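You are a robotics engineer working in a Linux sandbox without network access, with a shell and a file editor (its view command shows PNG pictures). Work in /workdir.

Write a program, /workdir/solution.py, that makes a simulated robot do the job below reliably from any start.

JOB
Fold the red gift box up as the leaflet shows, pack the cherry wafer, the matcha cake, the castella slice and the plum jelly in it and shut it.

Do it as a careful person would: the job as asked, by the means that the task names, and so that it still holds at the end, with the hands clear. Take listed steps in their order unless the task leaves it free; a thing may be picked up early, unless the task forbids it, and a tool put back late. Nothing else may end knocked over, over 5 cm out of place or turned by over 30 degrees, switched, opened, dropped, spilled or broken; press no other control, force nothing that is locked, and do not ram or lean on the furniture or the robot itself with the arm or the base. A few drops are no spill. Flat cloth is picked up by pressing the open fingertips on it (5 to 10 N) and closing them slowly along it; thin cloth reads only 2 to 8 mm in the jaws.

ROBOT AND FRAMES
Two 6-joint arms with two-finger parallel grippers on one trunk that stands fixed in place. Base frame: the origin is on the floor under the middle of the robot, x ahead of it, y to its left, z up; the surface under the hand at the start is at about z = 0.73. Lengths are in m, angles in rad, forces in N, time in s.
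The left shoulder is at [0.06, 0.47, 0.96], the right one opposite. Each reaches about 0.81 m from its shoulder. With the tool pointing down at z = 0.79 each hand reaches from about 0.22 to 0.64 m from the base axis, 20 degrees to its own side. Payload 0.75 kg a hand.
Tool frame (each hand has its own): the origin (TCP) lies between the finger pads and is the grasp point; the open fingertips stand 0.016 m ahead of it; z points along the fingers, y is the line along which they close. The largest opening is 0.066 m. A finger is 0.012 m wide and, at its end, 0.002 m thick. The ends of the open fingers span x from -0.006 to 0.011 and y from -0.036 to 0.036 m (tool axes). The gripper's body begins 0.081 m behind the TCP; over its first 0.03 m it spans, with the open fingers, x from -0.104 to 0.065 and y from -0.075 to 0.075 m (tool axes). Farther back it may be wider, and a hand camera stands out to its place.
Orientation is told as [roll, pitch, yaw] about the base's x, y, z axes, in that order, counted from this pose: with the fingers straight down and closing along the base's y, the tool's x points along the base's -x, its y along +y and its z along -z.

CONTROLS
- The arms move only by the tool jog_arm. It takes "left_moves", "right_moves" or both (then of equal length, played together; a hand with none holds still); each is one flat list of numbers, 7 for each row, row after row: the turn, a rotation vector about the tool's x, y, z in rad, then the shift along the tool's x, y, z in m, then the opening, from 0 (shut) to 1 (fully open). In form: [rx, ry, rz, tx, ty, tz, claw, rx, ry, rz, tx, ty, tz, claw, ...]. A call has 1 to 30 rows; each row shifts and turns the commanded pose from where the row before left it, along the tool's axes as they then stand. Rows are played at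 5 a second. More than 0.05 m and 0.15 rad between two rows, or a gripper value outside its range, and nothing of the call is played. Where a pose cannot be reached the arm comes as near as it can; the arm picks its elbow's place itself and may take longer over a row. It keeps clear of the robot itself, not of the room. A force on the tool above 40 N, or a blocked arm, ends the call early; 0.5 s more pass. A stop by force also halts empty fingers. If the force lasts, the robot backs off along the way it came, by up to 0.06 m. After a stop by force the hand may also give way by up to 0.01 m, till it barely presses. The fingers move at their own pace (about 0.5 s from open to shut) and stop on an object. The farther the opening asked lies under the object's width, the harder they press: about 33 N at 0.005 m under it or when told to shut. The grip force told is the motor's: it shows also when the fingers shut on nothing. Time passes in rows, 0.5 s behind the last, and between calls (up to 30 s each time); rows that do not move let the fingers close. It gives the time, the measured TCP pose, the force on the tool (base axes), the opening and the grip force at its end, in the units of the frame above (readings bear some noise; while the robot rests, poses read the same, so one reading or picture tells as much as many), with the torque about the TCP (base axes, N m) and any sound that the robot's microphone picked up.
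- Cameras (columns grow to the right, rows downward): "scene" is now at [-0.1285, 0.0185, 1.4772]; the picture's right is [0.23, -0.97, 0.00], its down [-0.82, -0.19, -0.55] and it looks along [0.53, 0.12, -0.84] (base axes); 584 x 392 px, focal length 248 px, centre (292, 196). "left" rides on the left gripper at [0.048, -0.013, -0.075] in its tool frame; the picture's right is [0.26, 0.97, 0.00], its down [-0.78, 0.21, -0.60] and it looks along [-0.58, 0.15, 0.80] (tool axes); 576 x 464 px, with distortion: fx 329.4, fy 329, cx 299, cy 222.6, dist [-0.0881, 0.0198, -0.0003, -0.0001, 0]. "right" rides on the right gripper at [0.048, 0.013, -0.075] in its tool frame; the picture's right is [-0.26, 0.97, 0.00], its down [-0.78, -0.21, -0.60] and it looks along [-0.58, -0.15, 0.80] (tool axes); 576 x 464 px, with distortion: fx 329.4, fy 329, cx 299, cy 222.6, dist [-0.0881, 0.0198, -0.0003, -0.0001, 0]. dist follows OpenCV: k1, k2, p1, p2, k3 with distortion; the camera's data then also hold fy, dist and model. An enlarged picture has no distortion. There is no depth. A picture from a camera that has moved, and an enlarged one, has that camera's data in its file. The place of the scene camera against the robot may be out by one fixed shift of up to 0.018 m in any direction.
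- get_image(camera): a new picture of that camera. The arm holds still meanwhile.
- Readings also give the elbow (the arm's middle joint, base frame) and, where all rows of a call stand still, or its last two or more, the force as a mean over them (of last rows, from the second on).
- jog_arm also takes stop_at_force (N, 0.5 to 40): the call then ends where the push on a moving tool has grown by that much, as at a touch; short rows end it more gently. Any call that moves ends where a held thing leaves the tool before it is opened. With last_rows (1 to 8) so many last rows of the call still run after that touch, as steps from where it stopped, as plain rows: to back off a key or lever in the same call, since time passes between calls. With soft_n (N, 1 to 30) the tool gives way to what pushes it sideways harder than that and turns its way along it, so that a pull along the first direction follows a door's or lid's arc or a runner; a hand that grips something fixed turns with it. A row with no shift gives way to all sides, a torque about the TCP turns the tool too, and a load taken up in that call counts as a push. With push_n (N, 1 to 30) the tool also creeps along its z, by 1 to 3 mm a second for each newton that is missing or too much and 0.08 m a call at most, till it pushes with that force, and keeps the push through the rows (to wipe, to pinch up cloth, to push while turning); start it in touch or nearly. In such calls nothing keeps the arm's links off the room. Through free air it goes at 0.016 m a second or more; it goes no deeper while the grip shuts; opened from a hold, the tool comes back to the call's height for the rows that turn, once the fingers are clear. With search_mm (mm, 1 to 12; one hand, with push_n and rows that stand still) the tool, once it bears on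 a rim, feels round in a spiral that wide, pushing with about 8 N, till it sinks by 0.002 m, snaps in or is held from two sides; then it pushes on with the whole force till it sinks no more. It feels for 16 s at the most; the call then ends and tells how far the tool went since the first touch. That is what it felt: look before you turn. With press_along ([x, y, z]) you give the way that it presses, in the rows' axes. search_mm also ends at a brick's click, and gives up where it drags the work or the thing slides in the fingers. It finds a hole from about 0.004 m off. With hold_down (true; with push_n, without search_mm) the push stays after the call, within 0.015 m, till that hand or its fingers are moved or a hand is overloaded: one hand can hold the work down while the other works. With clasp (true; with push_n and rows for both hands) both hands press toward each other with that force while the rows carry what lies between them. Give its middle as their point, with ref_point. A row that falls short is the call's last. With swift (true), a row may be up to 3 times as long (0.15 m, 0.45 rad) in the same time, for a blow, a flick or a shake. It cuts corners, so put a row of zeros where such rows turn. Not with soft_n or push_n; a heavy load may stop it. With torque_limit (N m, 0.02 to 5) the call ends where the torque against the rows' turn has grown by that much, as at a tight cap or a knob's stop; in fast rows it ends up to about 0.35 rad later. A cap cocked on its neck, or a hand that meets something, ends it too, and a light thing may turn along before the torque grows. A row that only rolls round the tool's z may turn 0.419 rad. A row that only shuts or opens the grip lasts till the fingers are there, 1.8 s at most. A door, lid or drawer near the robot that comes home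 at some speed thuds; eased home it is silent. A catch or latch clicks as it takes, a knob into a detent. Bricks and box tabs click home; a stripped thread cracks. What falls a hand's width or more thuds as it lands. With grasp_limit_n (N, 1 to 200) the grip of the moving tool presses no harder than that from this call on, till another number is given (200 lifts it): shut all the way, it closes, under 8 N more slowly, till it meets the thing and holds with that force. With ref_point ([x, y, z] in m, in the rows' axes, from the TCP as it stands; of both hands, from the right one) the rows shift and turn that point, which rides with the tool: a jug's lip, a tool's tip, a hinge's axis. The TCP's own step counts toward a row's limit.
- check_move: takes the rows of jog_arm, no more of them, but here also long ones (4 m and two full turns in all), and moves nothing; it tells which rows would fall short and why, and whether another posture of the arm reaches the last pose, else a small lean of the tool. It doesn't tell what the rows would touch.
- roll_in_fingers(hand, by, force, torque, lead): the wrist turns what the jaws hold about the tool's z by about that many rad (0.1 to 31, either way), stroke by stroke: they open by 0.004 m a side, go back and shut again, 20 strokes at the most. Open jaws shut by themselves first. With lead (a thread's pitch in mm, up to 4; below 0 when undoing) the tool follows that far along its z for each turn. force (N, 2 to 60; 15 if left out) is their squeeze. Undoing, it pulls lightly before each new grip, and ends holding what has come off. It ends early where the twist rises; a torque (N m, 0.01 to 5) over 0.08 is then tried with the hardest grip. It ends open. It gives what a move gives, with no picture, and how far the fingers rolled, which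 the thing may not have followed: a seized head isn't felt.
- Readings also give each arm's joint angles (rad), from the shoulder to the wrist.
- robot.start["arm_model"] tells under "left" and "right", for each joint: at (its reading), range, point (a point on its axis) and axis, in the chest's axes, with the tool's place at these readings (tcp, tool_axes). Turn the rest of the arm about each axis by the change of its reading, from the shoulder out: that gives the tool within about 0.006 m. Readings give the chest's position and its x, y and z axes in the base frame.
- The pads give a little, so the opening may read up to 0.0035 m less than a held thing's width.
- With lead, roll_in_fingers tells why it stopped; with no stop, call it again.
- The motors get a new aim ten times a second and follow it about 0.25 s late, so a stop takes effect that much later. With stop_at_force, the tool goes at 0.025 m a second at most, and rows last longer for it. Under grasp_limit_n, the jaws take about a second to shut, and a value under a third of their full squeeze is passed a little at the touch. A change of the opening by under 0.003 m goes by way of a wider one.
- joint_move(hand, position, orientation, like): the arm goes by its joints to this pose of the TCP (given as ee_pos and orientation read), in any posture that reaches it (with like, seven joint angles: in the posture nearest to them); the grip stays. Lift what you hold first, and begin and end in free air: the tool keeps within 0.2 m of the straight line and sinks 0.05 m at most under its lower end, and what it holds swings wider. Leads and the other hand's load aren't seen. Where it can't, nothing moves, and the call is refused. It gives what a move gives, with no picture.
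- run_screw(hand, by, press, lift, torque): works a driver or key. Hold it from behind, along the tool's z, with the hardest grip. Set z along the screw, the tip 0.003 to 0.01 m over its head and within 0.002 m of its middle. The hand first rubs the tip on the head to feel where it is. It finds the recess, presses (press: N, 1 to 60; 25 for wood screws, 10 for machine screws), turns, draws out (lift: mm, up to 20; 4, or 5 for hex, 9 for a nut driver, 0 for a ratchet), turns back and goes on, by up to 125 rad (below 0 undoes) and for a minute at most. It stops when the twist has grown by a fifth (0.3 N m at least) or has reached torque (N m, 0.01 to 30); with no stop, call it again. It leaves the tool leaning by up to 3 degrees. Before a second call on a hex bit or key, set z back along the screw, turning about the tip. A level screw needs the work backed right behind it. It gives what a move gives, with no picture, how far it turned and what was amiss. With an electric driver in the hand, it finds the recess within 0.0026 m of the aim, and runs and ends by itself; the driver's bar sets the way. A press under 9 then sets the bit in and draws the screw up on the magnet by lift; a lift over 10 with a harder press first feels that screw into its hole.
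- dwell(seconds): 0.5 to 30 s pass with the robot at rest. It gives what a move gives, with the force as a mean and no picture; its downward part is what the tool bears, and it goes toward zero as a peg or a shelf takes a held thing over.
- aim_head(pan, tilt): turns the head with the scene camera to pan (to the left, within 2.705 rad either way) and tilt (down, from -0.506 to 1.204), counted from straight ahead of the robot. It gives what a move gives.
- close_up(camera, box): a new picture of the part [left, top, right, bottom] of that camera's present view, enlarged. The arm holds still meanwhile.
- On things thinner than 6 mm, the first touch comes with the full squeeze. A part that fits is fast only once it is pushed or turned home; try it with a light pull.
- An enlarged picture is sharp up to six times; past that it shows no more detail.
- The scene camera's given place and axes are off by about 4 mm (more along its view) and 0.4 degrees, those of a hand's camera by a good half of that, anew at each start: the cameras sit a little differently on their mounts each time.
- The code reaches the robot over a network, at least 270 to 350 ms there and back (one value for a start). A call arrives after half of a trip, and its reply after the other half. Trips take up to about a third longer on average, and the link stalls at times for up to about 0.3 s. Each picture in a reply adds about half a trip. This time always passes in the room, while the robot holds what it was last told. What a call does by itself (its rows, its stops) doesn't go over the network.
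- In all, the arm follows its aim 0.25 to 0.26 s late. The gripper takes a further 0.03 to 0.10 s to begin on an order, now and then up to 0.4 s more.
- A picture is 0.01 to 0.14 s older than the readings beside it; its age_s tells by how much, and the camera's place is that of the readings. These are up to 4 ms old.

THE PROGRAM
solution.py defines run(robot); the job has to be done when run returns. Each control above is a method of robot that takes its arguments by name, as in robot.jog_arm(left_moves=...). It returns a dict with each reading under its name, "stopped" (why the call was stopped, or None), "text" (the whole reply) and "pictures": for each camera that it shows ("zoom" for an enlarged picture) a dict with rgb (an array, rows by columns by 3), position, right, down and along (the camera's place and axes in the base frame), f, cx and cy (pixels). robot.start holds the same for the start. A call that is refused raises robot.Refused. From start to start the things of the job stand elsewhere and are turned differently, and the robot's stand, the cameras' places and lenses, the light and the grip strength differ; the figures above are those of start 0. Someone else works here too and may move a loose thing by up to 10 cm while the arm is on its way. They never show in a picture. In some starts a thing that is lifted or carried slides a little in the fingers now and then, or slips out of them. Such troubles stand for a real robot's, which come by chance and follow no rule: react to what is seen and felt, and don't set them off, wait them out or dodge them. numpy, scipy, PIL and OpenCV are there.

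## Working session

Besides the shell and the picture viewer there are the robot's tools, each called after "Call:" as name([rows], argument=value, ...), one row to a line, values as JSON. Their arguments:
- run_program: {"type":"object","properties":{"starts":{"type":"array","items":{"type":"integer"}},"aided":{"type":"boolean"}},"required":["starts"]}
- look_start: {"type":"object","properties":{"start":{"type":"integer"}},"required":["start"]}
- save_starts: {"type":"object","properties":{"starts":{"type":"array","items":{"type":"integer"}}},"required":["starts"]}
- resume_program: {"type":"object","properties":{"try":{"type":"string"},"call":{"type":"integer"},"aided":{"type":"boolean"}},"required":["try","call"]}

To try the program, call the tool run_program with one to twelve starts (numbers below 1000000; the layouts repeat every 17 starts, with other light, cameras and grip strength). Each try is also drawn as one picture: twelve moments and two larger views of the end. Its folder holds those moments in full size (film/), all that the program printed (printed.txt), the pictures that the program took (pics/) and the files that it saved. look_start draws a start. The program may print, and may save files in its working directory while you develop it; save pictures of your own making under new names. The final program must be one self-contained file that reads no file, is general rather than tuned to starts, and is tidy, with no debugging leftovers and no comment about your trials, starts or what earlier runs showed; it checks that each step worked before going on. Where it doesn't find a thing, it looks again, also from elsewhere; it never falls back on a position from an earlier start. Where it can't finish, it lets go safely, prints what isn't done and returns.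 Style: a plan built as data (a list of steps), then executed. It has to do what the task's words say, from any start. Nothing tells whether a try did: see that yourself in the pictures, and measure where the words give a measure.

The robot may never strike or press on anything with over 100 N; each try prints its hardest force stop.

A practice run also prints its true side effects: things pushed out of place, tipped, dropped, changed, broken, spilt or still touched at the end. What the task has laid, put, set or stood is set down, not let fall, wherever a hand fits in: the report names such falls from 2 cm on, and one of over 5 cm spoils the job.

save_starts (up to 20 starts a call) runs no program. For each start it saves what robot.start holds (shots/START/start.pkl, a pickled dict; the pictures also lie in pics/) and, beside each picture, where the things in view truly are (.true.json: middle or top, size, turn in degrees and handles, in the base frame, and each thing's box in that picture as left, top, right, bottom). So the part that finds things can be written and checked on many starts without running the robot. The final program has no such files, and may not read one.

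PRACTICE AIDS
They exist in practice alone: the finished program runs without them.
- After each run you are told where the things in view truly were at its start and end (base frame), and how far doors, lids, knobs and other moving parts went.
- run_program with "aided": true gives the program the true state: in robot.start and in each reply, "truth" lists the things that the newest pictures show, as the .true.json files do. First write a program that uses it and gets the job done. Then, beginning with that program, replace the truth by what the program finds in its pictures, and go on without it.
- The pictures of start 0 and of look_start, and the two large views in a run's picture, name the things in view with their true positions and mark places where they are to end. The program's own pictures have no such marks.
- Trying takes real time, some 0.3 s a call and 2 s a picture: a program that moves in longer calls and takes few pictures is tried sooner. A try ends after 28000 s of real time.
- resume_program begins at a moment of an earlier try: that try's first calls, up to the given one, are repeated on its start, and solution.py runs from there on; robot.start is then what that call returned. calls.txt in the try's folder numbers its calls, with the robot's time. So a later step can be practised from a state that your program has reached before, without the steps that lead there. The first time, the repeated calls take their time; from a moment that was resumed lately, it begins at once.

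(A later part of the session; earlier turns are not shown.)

View /workdir/runs/002_start6/pics/006_zoom.png

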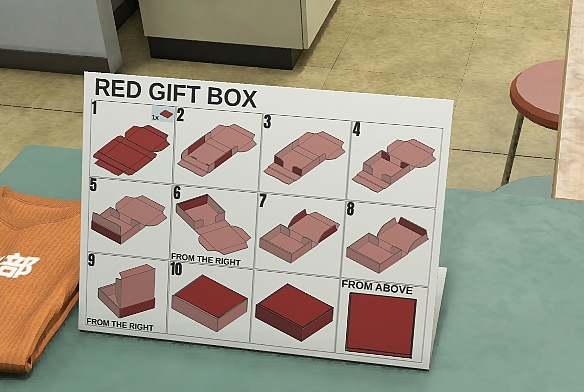

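View /workdir/runs/002_start6/pics/016_zoom.png

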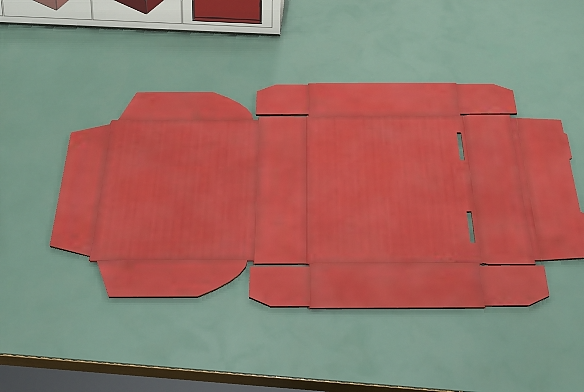

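View /workdir/runs/002_start6/film.png

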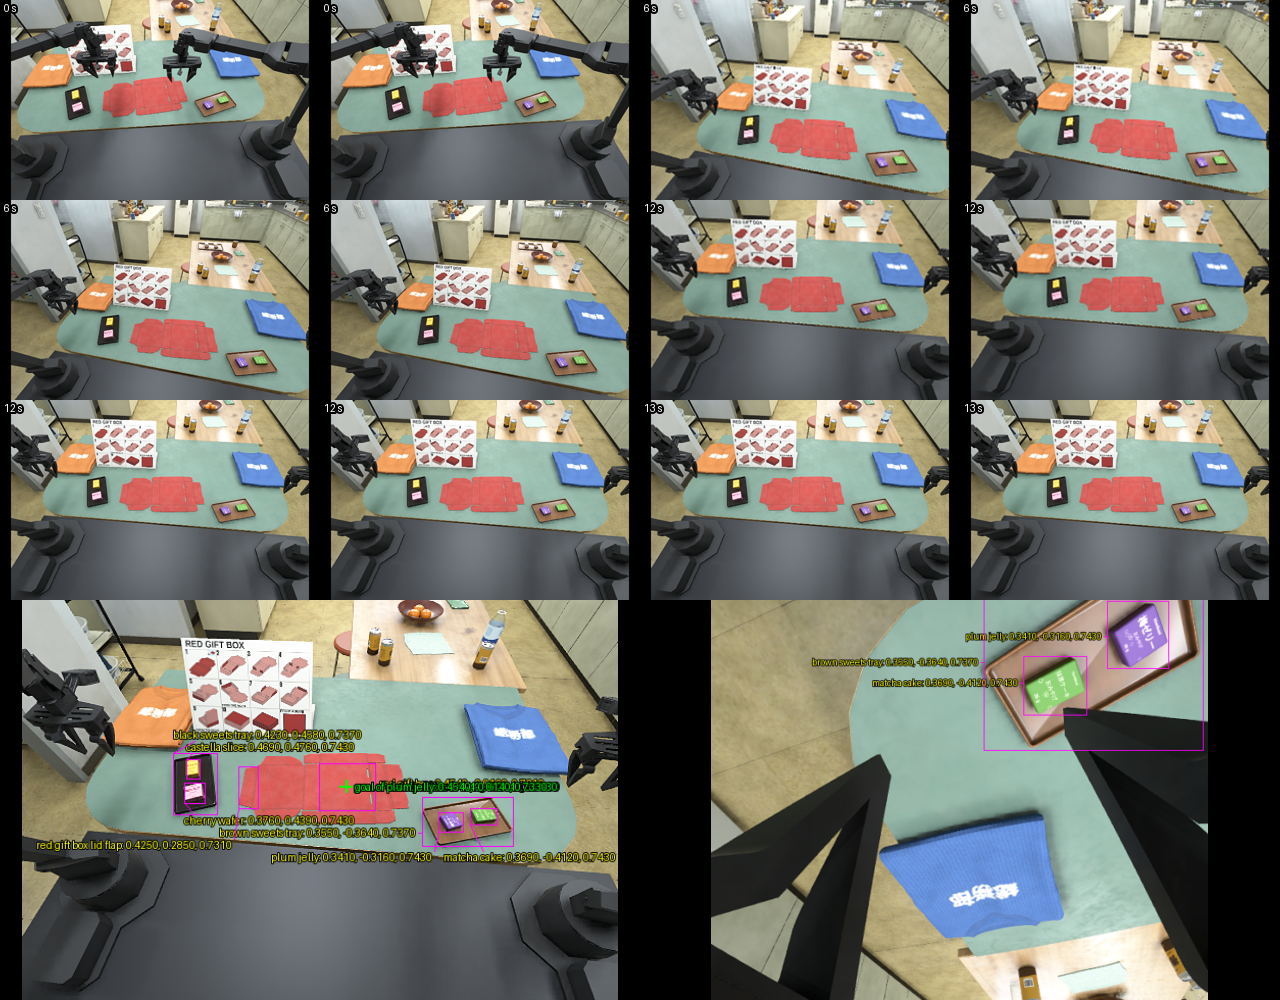

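```bash
cd /workdir; python3 -c "
from PIL import Image
W=Image.new('RGB',(584*3,392*2))
for j,i in enumerate(range(7,13)): W.paste(Image.open(f'runs/002_start6/pics/{i:03d}_zoom.png'),((j//2)*584,(j%2)*392))
W.save('pics/leaf.png')"
```

```text
(no output)
```

View /workdir/pics/leaf.png

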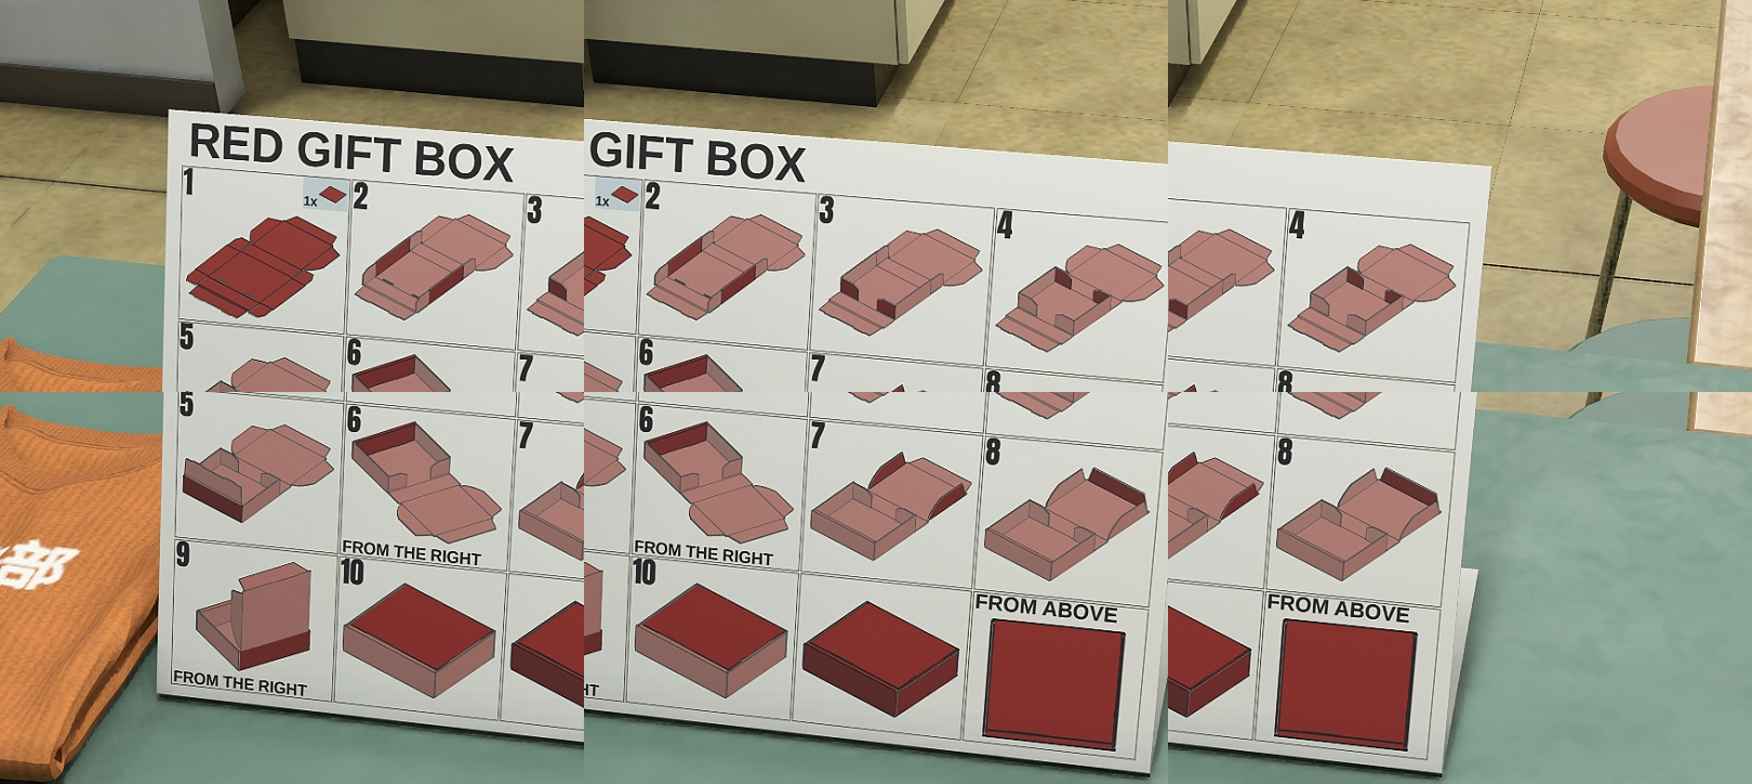

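```bash
cd /workdir; cat > geo0.py <<'E'
import json,glob,numpy as np,collections
acc=collections.defaultdict(list)
for i in range(17):
    T={}
    for f in glob.glob(f'shots/{i}/pics/*.true.json'):
        for t in json.load(open(f))['things']: T[t['name']]=t
    b=T['red gift box'];c=np.array(b['centre'])
    yaw=np.radians(b['yaw'])
    # refine yaw
    num=den=0
    for n in ('red gift box lid','red gift box inner wall','red gift box lid flap'):
        if n in T:
            d=np.array(T[n]['centre'])-c
            ev=np.array([-np.sin(yaw),np.cos(yaw),0]);eu=np.array([np.cos(yaw),np.sin(yaw),0])
            num+=-(d@eu)*(d@ev);den+=(d@ev)**2
    yaw+=num/den
    R=np.array([[np.cos(yaw),-np.sin(yaw),0],[np.sin(yaw),np.cos(yaw),0],[0,0,1]])
    for n,t in T.items():
        if 'red gift' in n:
            for k in('centre','pivot','top'):
                if k in t: acc[n,k].append(R.T@(np.array(t[k])-c))
            if 'handles' in t: acc[n,'h'].append(R.T@(np.array(t['handles'][0])-c))
            if 'axis' in t: acc[n,'axis'].append(R.T@(np.array(t['axis']))/1000)
for k in sorted(acc): print(k,len(acc[k]),np.round(np.mean(acc[k],0)*1000,1),np.round(np.std(acc[k],0)*1000,1))
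E
python3 geo0.py
```

```text
('red gift box', 'centre') 17 [0. 0. 0.] [0. 0. 0.]
('red gift box back wall', 'axis') 15 [ 1. -0.  0.] [0. 0. 0.]
('red gift box back wall', 'centre') 15 [1.000e-01 1.057e+02 0.000e+00] [0.2 0.4 0. ]
('red gift box back wall', 'pivot') 15 [ 0.2 81.6 -0.1] [0.4 0.4 0.2]
('red gift box front wall', 'axis') 16 [-1.  0.  0.] [0. 0. 0.]
('red gift box front wall', 'centre') 16 [   0. -106.    0.] [0.5 0.4 0. ]
('red gift box front wall', 'pivot') 16 [  0.  -81.7   0. ] [0.4 0.3 0. ]
('red gift box inner wall', 'axis') 12 [-1.  0.  0.] [0. 0. 0.]
('red gift box inner wall', 'centre') 12 [ 1.000e-01 -1.602e+02 -1.000e-01] [0.4 0.4 0.3]
('red gift box inner wall', 'h') 12 [-1.00e-01 -1.76e+02 -1.00e-01] [0.4 0.3 0.3]
('red gift box inner wall', 'pivot') 12 [-0.000e+00 -1.365e+02 -1.000e-01] [0.5 0.4 0.3]
('red gift box inside', 'top') 17 [0.1 1.6 1.9] [0.3 0.5 0.2]
('red gift box left back ear', 'axis') 13 [ 1. -0.  0.] [0. 0. 0.]
('red gift box left back ear', 'centre') 13 [-115.4  105.3    0. ] [0.4 0.4 0. ]
('red gift box left back ear', 'h') 13 [-105.9  125.6    0. ] [0.3 0.4 0. ]
('red gift box left back ear', 'pivot') 13 [-116.2   78.2    0. ] [0.4 0.5 0. ]
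('red gift box left front ear', 'axis') 15 [-1.  0.  0.] [0. 0. 0.]
('red gift box left front ear', 'centre') 15 [-115.7 -107.6    0. ] [0.4 0.4 0. ]
('red gift box left front ear', 'h') 15 [-105.9 -130.2    0. ] [0.4 0.4 0. ]
('red gift box left front ear', 'pivot') 15 [-116.2  -78.2    0. ] [0.3 0.3 0. ]
('red gift box left lid wing', 'axis') 13 [0. 1. 0.] [0. 0. 0.]
('red gift box left lid wing', 'centre') 13 [-105.4  209.5    0. ] [0.4 0.5 0. ]
('red gift box left lid wing', 'h') 13 [-118.7  220.4    0. ] [0.5 0.4 0. ]
('red gift box left lid wing', 'pivot') 13 [-86.9 206.4   0. ] [0.6 0.4 0. ]
('red gift box left side', 'axis') 12 [0. 1. 0.] [0. 0. 0.]
('red gift box left side', 'centre') 12 [-115.7    0.     0. ] [0.4 0.5 0. ]
('red gift box left side', 'pivot') 12 [-91.7   0.    0. ] [0.5 0.5 0. ]
('red gift box lid', 'axis') 15 [ 1. -0.  0.] [0. 0. 0.]
('red gift box lid', 'centre') 15 [  0.  206.4   0. ] [0.3 0.3 0. ]
('red gift box lid', 'pivot') 15 [1.000e-01 1.294e+02 0.000e+00] [0.3 0.4 0. ]
('red gift box lid flap', 'axis') 10 [ 1. -0.  0.] [0. 0. 0.]
('red gift box lid flap', 'centre') 10 [  0.  302.2   0. ] [0.1 0.4 0. ]
('red gift box lid flap', 'h') 10 [2.000e-01 3.143e+02 0.000e+00] [0.3 0.3 0. ]
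('red gift box lid flap', 'pivot') 10 [2.000e-01 2.826e+02 0.000e+00] [0.4 0.4 0. ]
('red gift box right back ear', 'axis') 6 [1. 0. 0.] [0. 0. 0.]
('red gift box right back ear', 'centre') 6 [115.5 105.1  -0.2] [0.3 0.3 0.4]
('red gift box right back ear', 'h') 6 [111.4 125.6  -0.2] [0.4 0.2 0.4]
('red gift box right back ear', 'pivot') 6 [116.4  78.2  -0.2] [0.3 0.4 0.4]
('red gift box right front ear', 'axis') 8 [-1.  0.  0.] [0. 0. 0.]
('red gift box right front ear', 'centre') 8 [ 115.6 -107.7    0. ] [0.5 0.4 0. ]
('red gift box right front ear', 'h') 8 [ 111.4 -130.2    0. ] [0.5 0.3 0. ]
('red gift box right front ear', 'pivot') 8 [116.4 -78.2   0. ] [0.4 0.3 0. ]
('red gift box right lid wing', 'axis') 9 [ 0. -1.  0.] [0. 0. 0.]
('red gift box right lid wing', 'centre') 9 [105.5 209.3   0. ] [0.2 0.3 0. ]
('red gift box right lid wing', 'h') 9 [119.2 220.1   0. ] [0.3 0.3 0. ]
('red gift box right lid wing', 'pivot') 9 [ 87.1 206.3   0. ] [0.2 0.3 0. ]
('red gift box right side', 'axis') 6 [-0. -1.  0.] [0. 0. 0.]
('red gift box right side', 'centre') 6 [115.7  -0.2   0. ] [0.5 0.4 0. ]
('red gift box right side', 'pivot') 6 [91.4 -0.2  0. ] [0.4 0.3 0. ]
('red gift box wall top', 'axis') 14 [-1.  0.  0.] [0. 0. 0.]
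('red gift box wall top', 'centre') 14 [-1.000e-01 -1.332e+02 -1.000e-01] [0.4 0.3 0.3]
('red gift box wall top', 'pivot') 14 [ 0.000e+00 -1.299e+02 -1.000e-01] [0.4 0.4 0.3]
```

View /workdir/pics/all1.png

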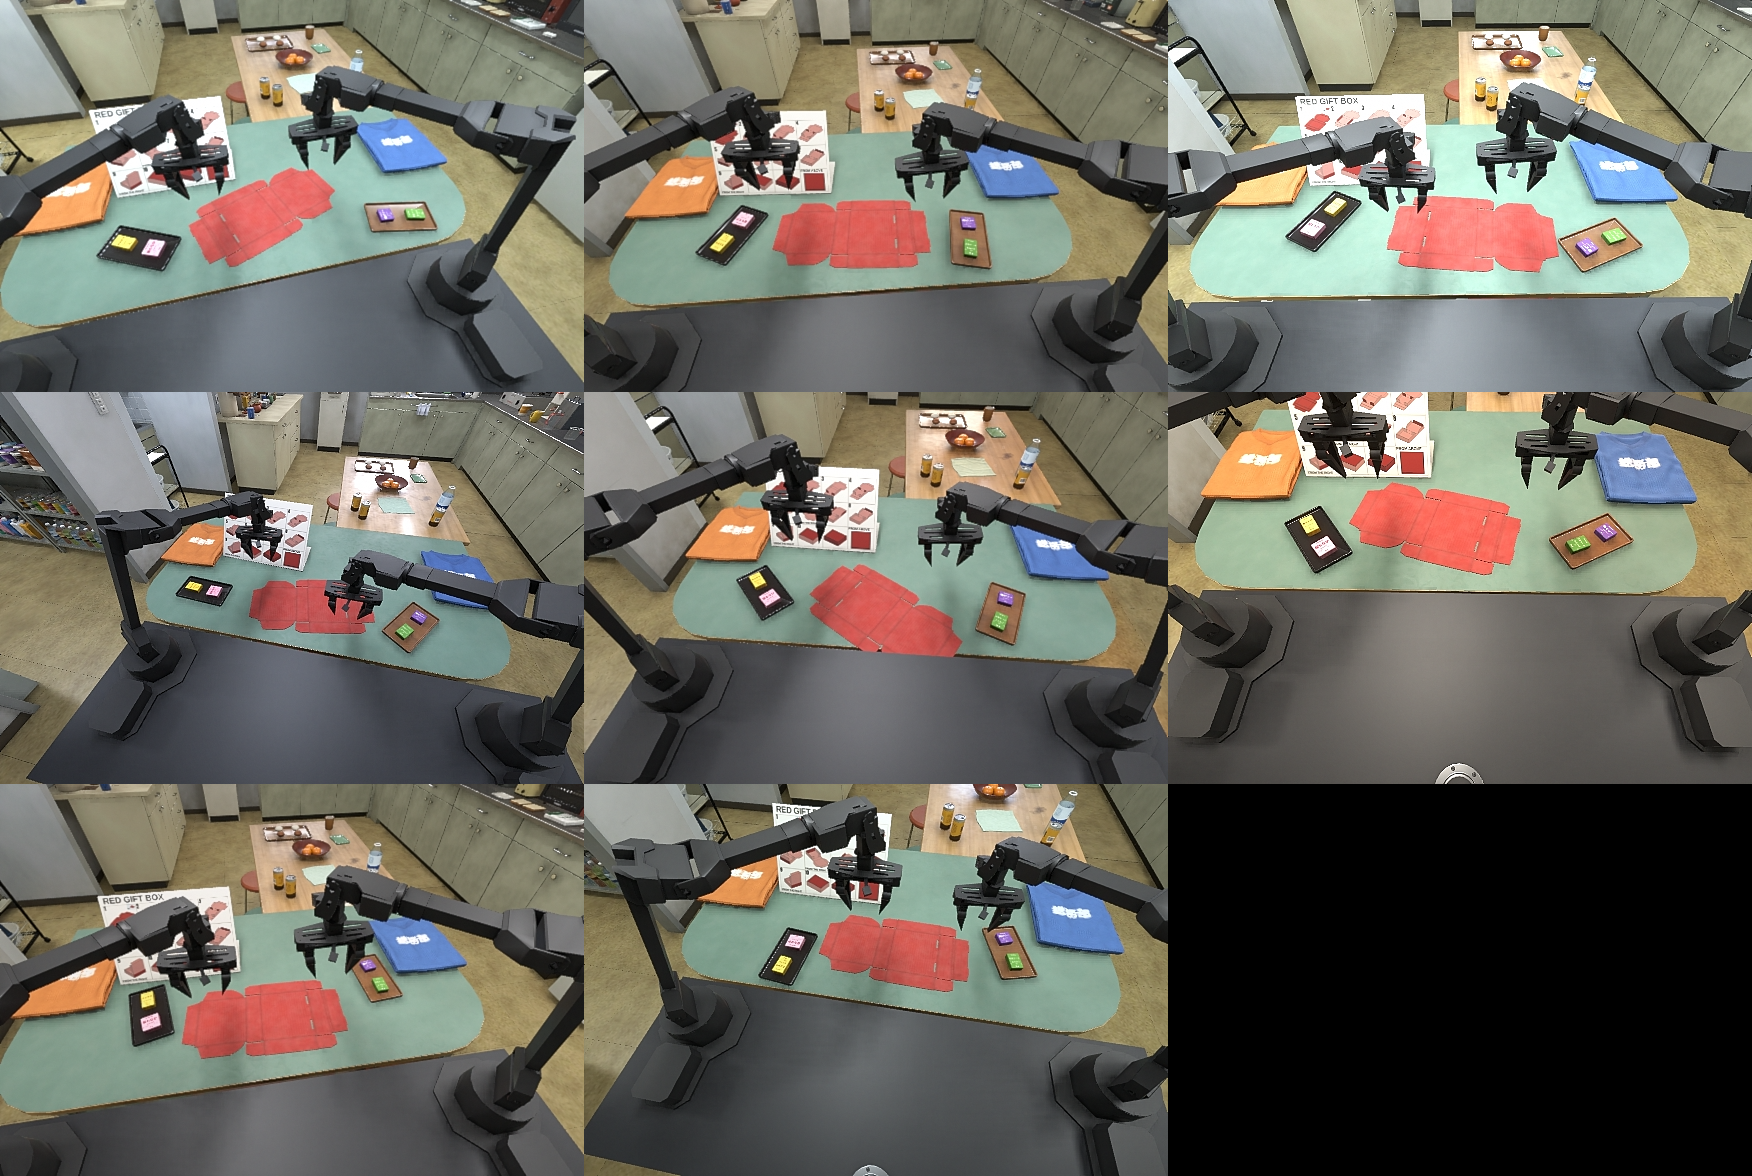

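```bash
cd /workdir; cat > dev.py <<'E'
import json,numpy as np,cv2
from PIL import Image
def load(path):
    c=json.load(open(path.replace('.png','.json')))
    c={k:(np.array(v) if isinstance(v,list) else v) for k,v in c.items()}
    c['rgb']=np.array(Image.open(path).convert('RGB'))
    return c
def proj(c,X):
    d=np.asarray(X)-c['position']
    z=d@c['along'];x=d@c['right']/z;y=d@c['down']/z
    if 'dist' in c:
        k1,k2,p1,p2,k3=c['dist'];r2=x*x+y*y;s=1+k1*r2+k2*r2*r2+k3*r2**3
        x,y=x*s+2*p1*x*y+p2*(r2+2*x*x),y*s+p1*(r2+2*y*y)+2*p2*x*y
    return np.stack([c['cx']+c['f']*x,c['cy']+c.get('fy',c['f'])*y],-1)
def rect(c,o,yaw,ur,vr,z,s=3):
    v=np.arange(vr[1],vr[0],-1/s)/1000;u=np.arange(ur[1],ur[0],-1/s)/1000
    V,U=np.meshgrid(v,u)
    X=np.stack([o[0]+U*np.cos(yaw)-V*np.sin(yaw),o[1]+U*np.sin(yaw)+V*np.cos(yaw),0*U+z],-1)
    p=(proj(c,X)-0.5).astype(np.float32)
    return cv2.remap(c['rgb'],p[...,0],p[...,1],cv2.INTER_CUBIC)
E
python3 -c "
from dev import *
c=load('runs/002_start6/pics/016_zoom.png')
im=rect(c,[0.454,-0.016],np.radians(5.45),(-170,170),(-220,350),0.733,3).copy()
for v in range(-200,350,20):
    x=(350-v)*3;cv2.line(im,(x,0),(x,20),(0,0,0));cv2.putText(im,str(v),(x-12,32),0,0.4,(0,0,0))
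for u in range(-160,170,20):
    y=(170-u)*3;cv2.line(im,(0,y),(20,y),(0,0,0));cv2.putText(im,str(u),(22,y+4),0,0.4,(0,0,0))
Image.fromarray(im).save('pics/rect.png')"
```

```text
(no output)
```

View /workdir/pics/rect.png

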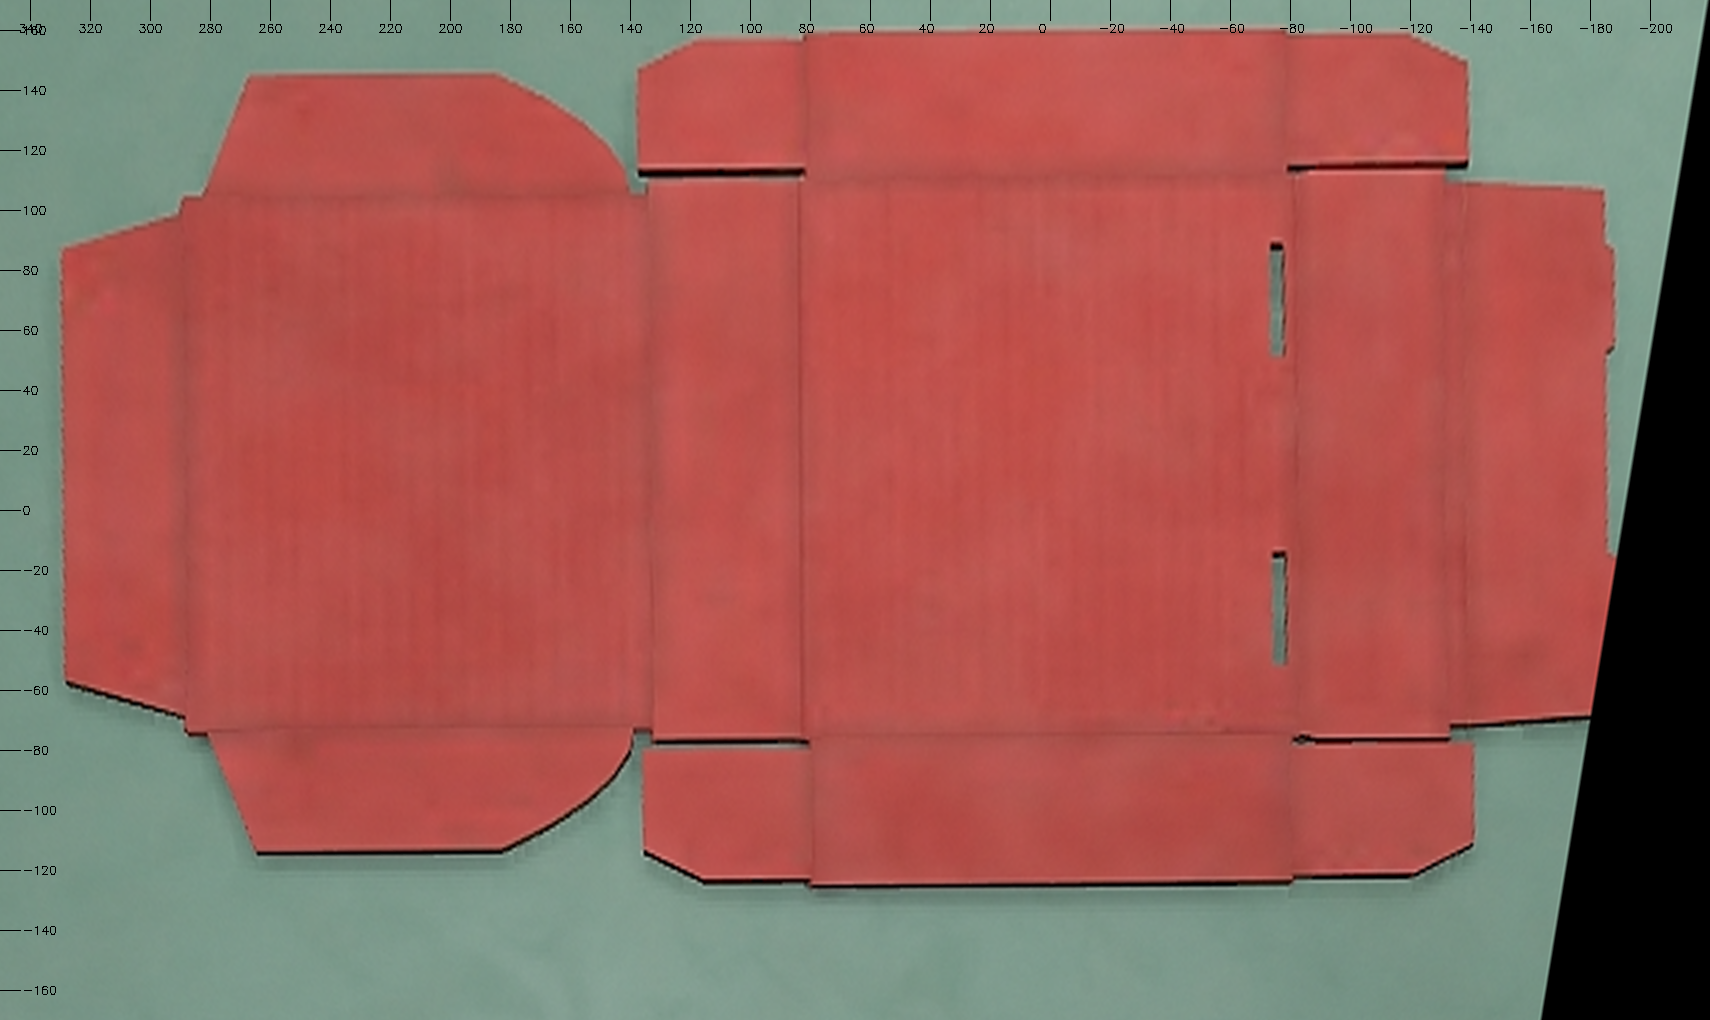

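```bash
cd /workdir; cat > solution.py <<'E'
import numpy as np, os, time
from scipy.spatial.transform import Rotation as Rot
R0=np.diag([-1.,1,-1])
def pose(r,h): return np.array(r[h+'_ee_pos']),Rot.from_euler('xyz',r[h+'_orientation']).as_matrix()@R0
def show(tag,r,h='right'):
    print(tag,r['t'],r[h+'_ee_pos'],r[h+'_orientation'],r[h+'_ft_force'],r[h+'_width'],r['stopped'],list(r['pictures']))
def run(robot):
    print(os.getcwd(),os.path.exists('/workdir/dev.py'),[a for a in dir(robot) if a[0]!='_'])
    r=robot.start
    r=robot.joint_move(hand='left',position=[0.3,0.55,1.0],orientation=[0,0,0])
    r=robot.joint_move(hand='right',position=[0.36,-0.15,0.85],orientation=[0,0,0]);show('jm',r)
    for i in range(4):
        r=robot.jog_arm(right_moves=[0,0,0,0,0,0,1.]);show('zero',r)
    print(r['text'])
    for i in range(6):
        r=robot.jog_arm(right_moves=[0,0,0,0,0,-0.001,1.]);show('up1',r)
    for i in range(6):
        r=robot.jog_arm(right_moves=[0,0,0,0,0.001,0,1.]);show('y1',r)
    for i in range(6):
        r=robot.jog_arm(right_moves=[0,0,0,0,-0.001,0,1.]);show('y-1',r)
    r=robot.jog_arm(right_moves=[0,0,0,0,0.02,0,1.]*3);show('y60',r)
    r=robot.jog_arm(right_moves=[0,0,0,0,-0.02,0,1.]*3);show('y-60',r)
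    r=robot.jog_arm(right_moves=[0,0,0,0,0,0.02,0.]*4);show('z80',r)
    robot.get_image(camera='right')
    for i in range(16):
        r=robot.jog_arm(right_moves=[0,0,0,0,0,0.003,0.]+[0]*7*2);show('z3',r)
        if abs(r['right_ft_force'][2])>25: break
    robot.get_image(camera='right')
    r=robot.jog_arm(right_moves=[0,0,0,0,0,-0.02,0.]*4);show('z-80',r)
    print(robot.check_move(right_moves=[0,0,0,0,0.3,0,0.])['text'])
E
```

```text
(no output)
```

Call:
run_program(starts=[6], aided=true)

```text
start 6: the program ran to its end; ended at 52 s after 43 calls; force stops 0; side effects: none; picture: runs/003_start6/film.png
truly, at the start (base frame, m): red gift box middle [0.454, -0.016, 0.731], turned 5.0 degrees; cherry wafer middle [0.376, 0.439, 0.743], turned -66.0 degrees; red gift box inside top [0.454, -0.014, 0.733], turned 5.0 degrees; matcha cake middle [0.369, -0.412, 0.743], turned 13.0 degrees; castella slice middle [0.469, 0.476, 0.743], turned -71.0 degrees; plum jelly middle [0.341, -0.316, 0.743], turned 22.0 degrees; red gift box left front ear middle [0.349, -0.134, 0.731], turned to -0.0 degrees (shut 90.0, open 0.0); red gift box left side middle [0.339, -0.027, 0.731], turned to 0.0 degrees (shut 90.0, open 0.0); red gift box left lid wing middle [0.329, 0.183, 0.731], turned to 0.0 degrees (shut 90.0, open 0.0); red gift box front wall middle [0.464, -0.121, 0.731], turned to -0.0 degrees (shut 90.0, open 0.0); red gift box lid middle [0.434, 0.19, 0.731], turned to 0.0 degrees (shut 90.0, open 0.0); red gift box wall top middle [0.466, -0.148, 0.731], turned to -0.0 degrees (shut 90.0, open 0.0); red gift box inner wall middle [0.469, -0.175, 0.731], turned to 0.0 degrees (shut 90.0, open 0.0); red gift box lid flap middle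 [0.425, 0.285, 0.731], turned to 0.0 degrees (shut 90.0, open 0.0); red gift box left back ear middle [0.329, 0.078, 0.731], turned to 0.0 degrees (shut 90.0, open 0.0); red gift box back wall middle [0.444, 0.09, 0.731], turned to -0.0 degrees (shut 90.0, open 0.0)
truly, at the end (base frame, m): red gift box middle [0.454, -0.016, 0.732], turned 5.0 degrees; cherry wafer middle [0.376, 0.439, 0.743], turned -66.0 degrees; red gift box inside top [0.454, -0.014, 0.733], turned 5.0 degrees; matcha cake middle [0.369, -0.412, 0.743], turned 13.0 degrees; castella slice middle [0.469, 0.476, 0.743], turned -71.0 degrees; plum jelly middle [0.341, -0.316, 0.743], turned 22.0 degrees; red gift box left front ear middle [0.349, -0.134, 0.732], turned to 0.0 degrees (shut 90.0, open 0.0); red gift box wall top middle [0.466, -0.148, 0.732], turned to 0.0 degrees (shut 90.0, open 0.0); red gift box front wall middle [0.464, -0.121, 0.732], turned to 0.0 degrees (shut 90.0, open 0.0); red gift box inner wall middle [0.469, -0.175, 0.732], turned to -0.0 degrees (shut 90.0, open 0.0); red gift box left side middle [0.339, -0.027, 0.732], turned to 0.0 degrees (shut 90.0, open 0.0); brown sweets tray middle [0.355, -0.364, 0.737], turned 17.0 degrees; red gift box right front ear middle [0.579, -0.112, 0.732], turned to 0.0 degrees (shut 90.0, open 0.0); red gift box left back ear middle [0.329, 0.078, 0.732], turned to 0.0 degrees (shut 90.0, open 0.0); red gift box back wall middle [0.444, 0.089, 0.732], turned to -0.0 degrees (shut 90.0, open 0.0); red gift box right side middle [0.569, -0.005, 0.732], turned to -0.0 degrees (shut 90.0, open 0.0)
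truly, parts that move: red gift box left front ear turns from 90 (shut) to 0 (open) degrees: -0 at the start, -0.2 to -0 on the way, 0 at the end; red gift box left side turns from 90 (shut) to 0 (open) degrees: 0 at the start, 0 to 0 on the way, 0 at the end; red gift box left lid wing turns from 90 (shut) to 0 (open) degrees: 0 at the start, 0 to 0 on the way, 0 at the end; red gift box front wall turns from 90 (shut) to 0 (open) degrees: -0 at the start, -0 to -0 on the way, 0 at the end; red gift box lid turns from 90 (shut) to 0 (open) degrees: 0 at the start, 0 to 0 on the way, 0 at the end; red gift box wall top turns from 90 (shut) to 0 (open) degrees: -0 at the start, -0 to -0 on the way, 0 at the end; red gift box inner wall turns from 90 (shut) to 0 (open) degrees: 0 at the start, 0 to 0 on the way, -0 at the end; red gift box lid flap turns from 90 (shut) to 0 (open) degrees: 0 at the start, 0 to 0 on the way, 0 at the end
21, 0.0] [0.1, -0.6, -1.9] 0.066 None []
y1 17.3 [0.3555, -0.1531, 0.8454] [-0.021, 0.021, 0.0] [-2.6, -3.0, -0.4] 0.066 None []
y1 18.4 [0.3555, -0.153, 0.8456] [-0.019, 0.021, 0.0] [-2.3, -4.1, -0.6] 0.066 None []
y1 19.4 [0.3567, -0.1516, 0.8473] [-0.018, 0.019, 0.0] [-4.0, -5.9, 0.2] 0.066 None []
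y1 20.5 [0.3575, -0.1504, 0.8487] [-0.016, 0.018, 0.0] [-4.6, -6.1, 0.7] 0.066 None []
y-1 21.6 [0.3574, -0.1501, 0.8485] [-0.016, 0.018, 0.0] [-2.4, -3.3, 0.6] 0.066 None []
y-1 22.6 [0.3574, -0.15, 0.8485] [-0.016, 0.018, 0.0] [-2.2, -3.1, 0.2] 0.066 None []
y-1 23.6 [0.3577, -0.1499, 0.8485] [-0.014, 0.016, 0.0] [-0.3, -0.2, 0.9] 0.066 None []
y-1 24.6 [0.3578, -0.1498, 0.8484] [-0.014, 0.016, 0.0] [1.6, 0.8, 1.4] 0.066 None []
y-1 25.8 [0.3574, -0.1501, 0.8476] [-0.014, 0.016, 0.0] [3.3, 4.2, -0.3] 0.066 None []
y-1 26.8 [0.3573, -0.1503, 0.8475] [-0.014, 0.016, 0.0] [2.4, 3.1, 0.4] 0.066 None []
y60 28.3 [0.3584, -0.0964, 0.8463] [-0.019, 0.018, 0.002] [-3.9, -5.9, -0.2] 0.066 None []
y-60 29.7 [0.3558, -0.1507, 0.8418] [-0.023, 0.025, -0.002] [5.0, 6.3, -1.8] 0.066 None []
z80 31.4 [0.3569, -0.1498, 0.7743] [-0.009, 0.007, 0.002] [1.4, 0.8, 3.2] 0.0001 None []
z3 33.3 [0.3565, -0.1503, 0.7701] [-0.011, 0.009, 0.002] [0.5, 0.6, 2.2] 0.0001 None []
z3 34.8 [0.3567, -0.1498, 0.7671] [-0.009, 0.007, 0.002] [1.2, 1.6, 2.0] 0.0001 None []
z3 36.3 [0.3567, -0.15, 0.7641] [-0.009, 0.007, 0.002] [0.3, 0.8, 2.6] 0.0001 None []
z3 37.7 [0.3565, -0.1506, 0.7602] [-0.011, 0.009, 0.002] [-0.5, 0.7, 2.7] 0.0001 None []
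z3 39.2 [0.3567, -0.1506, 0.7575] [-0.009, 0.009, 0.002] [-0.1, 0.7, 2.3] 0.0001 None []
z3 40.6 [0.3562, -0.1511, 0.7536] [-0.013, 0.01, 0.0] [-1.2, -0.4, 2.6] 0.0001 None []
z3 42.1 [0.3562, -0.1512, 0.7516] [-0.013, 0.01, 0.0] [-1.5, -0.5, 2.9] 0.0001 None []
z3 43.5 [0.356, -0.1513, 0.7494] [-0.013, 0.01, 0.0] [-1.1, -1.6, 5.3] 0.0001 None []
z3 45.0 [0.3561, -0.1513, 0.7493] [-0.013, 0.01, 0.0] [-2.9, -2.7, 10.5] 0.0001 None []
z3 46.4 [0.3562, -0.1512, 0.7492] [-0.013, 0.01, 0.002] [-6.3, -5.8, 18.0] 0.0001 None []
z3 47.8 [0.3563, -0.1511, 0.7491] [-0.011, 0.01, 0.002] [-7.8, -7.7, 23.5] 0.0001 None []
z3 49.3 [0.3565, -0.1509, 0.7491] [-0.011, 0.009, 0.002] [-10.3, -9.8, 29.1] 0.0001 None []
z-80 51.4 [0.353, -0.1559, 0.8028] [-0.035, 0.03, -0.002] [-1.1, -1.5, -3.7] 0.0001 None []
right hand would fall short: row 1 (row 1: joint 2 at its end (1 is at the shoulder); short by 0.097 m and 0.0 rad; no clear posture reaches the last pose from here)
```

```bash
cd /workdir; cat runs/003*/printed.txt; ls runs/003*/pics
```

```text
/workdir/runs/003_start6 True ['Refused', 'start']
jm 3.7 [0.3578, -0.1497, 0.8469] [-0.009, 0.009, 0.0] [0.0, 1.7, 2.2] 0.066 None []
zero 4.8 [0.3578, -0.1498, 0.8464] [-0.007, 0.009, 0.0] [-0.1, 0.9, 2.1] 0.066 None []
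zero 5.8 [0.3576, -0.1503, 0.846] [-0.009, 0.009, 0.0] [0.1, 1.0, 2.4] 0.066 None []
zero 6.8 [0.3575, -0.1504, 0.8458] [-0.009, 0.011, 0.0] [0.8, 0.8, 1.4] 0.066 None []
zero 7.9 [0.3574, -0.1506, 0.8456] [-0.009, 0.011, 0.0] [0.0, 0.6, 2.2] 0.066 None []
t: 7.9
left_ee_pos: [0.2994, 0.549, 0.9956]
left_orientation: [-0.007, 0.019, 0.0]
left_ft_force: [4.1, 1.1, 0.0]
left_mean force: [4.16, 0.68, 1.14]
left_wrist_torque: [-0.04, 0.07, 0.05]
left_width: 0.0661
left_gripper_force: 0.2
left_joint angles: [-0.319, -0.314, 0.0, 2.115, 0.0, 1.361, -0.319]
left_elbow: [0.0251, 0.4599, 1.26]
right_ee_pos: [0.3574, -0.1506, 0.8456]
right_orientation: [-0.009, 0.011, 0.0]
right_ft_force: [0.0, 0.6, 2.2]
right_mean force: [-0.2, 0.75, 1.99]
right_wrist_torque: [-0.08, 0.05, -0.05]
right_width: 0.066
right_gripper_force: 0.2
right_joint angles: [0.82, 0.452, 0.0, 1.676, 0.002, 1.028, 0.819]
right_elbow: [0.184, -0.3335, 1.2021]
right joints allow a turn about the tool's z of: [2.094, -3.84]
chest position: [-0.0, -0.0001, 0.9601]
chest axes: [[1.0, 0.0, 0.0], [0.0, 1.0, 0.0], [0.0, 0.0, 1.0]]
head pan, tilt: [-0.058, 0.941]
up1 8.9 [0.3574, -0.151, 0.8454] [-0.011, 0.011, 0.0] [0.6, 1.3, 0.7] 0.066 None []
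up1 9.9 [0.3573, -0.1511, 0.8452] [-0.011, 0.012, 0.0] [0.3, 1.1, 1.4] 0.066 None []
up1 11.0 [0.357, -0.1513, 0.8453] [-0.012, 0.014, 0.0] [0.3, 0.3, -0.3] 0.066 None []
up1 12.0 [0.3566, -0.1517, 0.8452] [-0.014, 0.016, 0.0] [-0.5, 0.0, 0.1] 0.066 None []
up1 13.1 [0.3563, -0.1523, 0.8452] [-0.016, 0.016, 0.0] [1.4, 1.2, -0.4] 0.066 None []
up1 14.2 [0.3559, -0.1528, 0.8452] [-0.017, 0.019, 0.0] [-0.1, 0.9, -0.9] 0.066 None []
y1 15.2 [0.3553, -0.1533, 0.8452] [-0.021, 0.021, 0.0] [-1.6, -1.4, -0.8] 0.066 None []
y1 16.2 [0.3554, -0.1532, 0.8453] [-0.021, 0.021, 0.0] [0.1, -0.6, -1.9] 0.066 None []
y1 17.3 [0.3555, -0.1531, 0.8454] [-0.021, 0.021, 0.0] [-2.6, -3.0, -0.4] 0.066 None []
y1 18.4 [0.3555, -0.153, 0.8456] [-0.019, 0.021, 0.0] [-2.3, -4.1, -0.6] 0.066 None []
y1 19.4 [0.3567, -0.1516, 0.8473] [-0.018, 0.019, 0.0] [-4.0, -5.9, 0.2] 0.066 None []
y1 20.5 [0.3575, -0.1504, 0.8487] [-0.016, 0.018, 0.0] [-4.6, -6.1, 0.7] 0.066 None []
y-1 21.6 [0.3574, -0.1501, 0.8485] [-0.016, 0.018, 0.0] [-2.4, -3.3, 0.6] 0.066 None []
y-1 22.6 [0.3574, -0.15, 0.8485] [-0.016, 0.018, 0.0] [-2.2, -3.1, 0.2] 0.066 None []
y-1 23.6 [0.3577, -0.1499, 0.8485] [-0.014, 0.016, 0.0] [-0.3, -0.2, 0.9] 0.066 None []
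y-1 24.6 [0.3578, -0.1498, 0.8484] [-0.014, 0.016, 0.0] [1.6, 0.8, 1.4] 0.066 None []
y-1 25.8 [0.3574, -0.1501, 0.8476] [-0.014, 0.016, 0.0] [3.3, 4.2, -0.3] 0.066 None []
y-1 26.8 [0.3573, -0.1503, 0.8475] [-0.014, 0.016, 0.0] [2.4, 3.1, 0.4] 0.066 None []
y60 28.3 [0.3584, -0.0964, 0.8463] [-0.019, 0.018, 0.002] [-3.9, -5.9, -0.2] 0.066 None []
y-60 29.7 [0.3558, -0.1507, 0.8418] [-0.023, 0.025, -0.002] [5.0, 6.3, -1.8] 0.066 None []
z80 31.4 [0.3569, -0.1498, 0.7743] [-0.009, 0.007, 0.002] [1.4, 0.8, 3.2] 0.0001 None []
z3 33.3 [0.3565, -0.1503, 0.7701] [-0.011, 0.009, 0.002] [0.5, 0.6, 2.2] 0.0001 None []
z3 34.8 [0.3567, -0.1498, 0.7671] [-0.009, 0.007, 0.002] [1.2, 1.6, 2.0] 0.0001 None []
z3 36.3 [0.3567, -0.15, 0.7641] [-0.009, 0.007, 0.002] [0.3, 0.8, 2.6] 0.0001 None []
z3 37.7 [0.3565, -0.1506, 0.7602] [-0.011, 0.009, 0.002] [-0.5, 0.7, 2.7] 0.0001 None []
z3 39.2 [0.3567, -0.1506, 0.7575] [-0.009, 0.009, 0.002] [-0.1, 0.7, 2.3] 0.0001 None []
z3 40.6 [0.3562, -0.1511, 0.7536] [-0.013, 0.01, 0.0] [-1.2, -0.4, 2.6] 0.0001 None []
z3 42.1 [0.3562, -0.1512, 0.7516] [-0.013, 0.01, 0.0] [-1.5, -0.5, 2.9] 0.0001 None []
z3 43.5 [0.356, -0.1513, 0.7494] [-0.013, 0.01, 0.0] [-1.1, -1.6, 5.3] 0.0001 None []
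z3 45.0 [0.3561, -0.1513, 0.7493] [-0.013, 0.01, 0.0] [-2.9, -2.7, 10.5] 0.0001 None []
z3 46.4 [0.3562, -0.1512, 0.7492] [-0.013, 0.01, 0.002] [-6.3, -5.8, 18.0] 0.0001 None []
z3 47.8 [0.3563, -0.1511, 0.7491] [-0.011, 0.01, 0.002] [-7.8, -7.7, 23.5] 0.0001 None []
z3 49.3 [0.3565, -0.1509, 0.7491] [-0.011, 0.009, 0.002] [-10.3, -9.8, 29.1] 0.0001 None []
z-80 51.4 [0.353, -0.1559, 0.8028] [-0.035, 0.03, -0.002] [-1.1, -1.5, -3.7] 0.0001 None []
right hand would fall short: row 1 (row 1: joint 2 at its end (1 is at the shoulder); short by 0.097 m and 0.0 rad; no clear posture reaches the last pose from here)
000_left.json
000_left.png
000_right.json
000_right.png
000_scene.json
000_scene.png
033_right.json
033_right.png
049_right.json
049_right.png
```

```bash
cd /workdir; cat >> dev.py <<'E'
def sheet(paths,out,cols=3,scale=1.0):
    ims=[Image.open(p).convert('RGB') if isinstance(p,str) else Image.fromarray(p) for p in paths]
    ims=[i.resize((int(i.width*scale),int(i.height*scale)),Image.LANCZOS) for i in ims]
    w=max(i.width for i in ims);h=max(i.height for i in ims)
    cols=min(cols,len(ims))
    W=Image.new('RGB',(w*cols,h*((len(ims)+cols-1)//cols)))
    for j,i in enumerate(ims): W.paste(i,((j%cols)*w,(j//cols)*h))
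    W.save(out)
if __name__=='__main__':
    import sys
    sheet(sys.argv[3:],'/workdir/pics/s.png',int(sys.argv[1]),float(sys.argv[2]))
E
python3 dev.py 3 1 runs/003*/pics/0{33,49}_right.png runs/003*/film/08*
```

```text
(no output)
```

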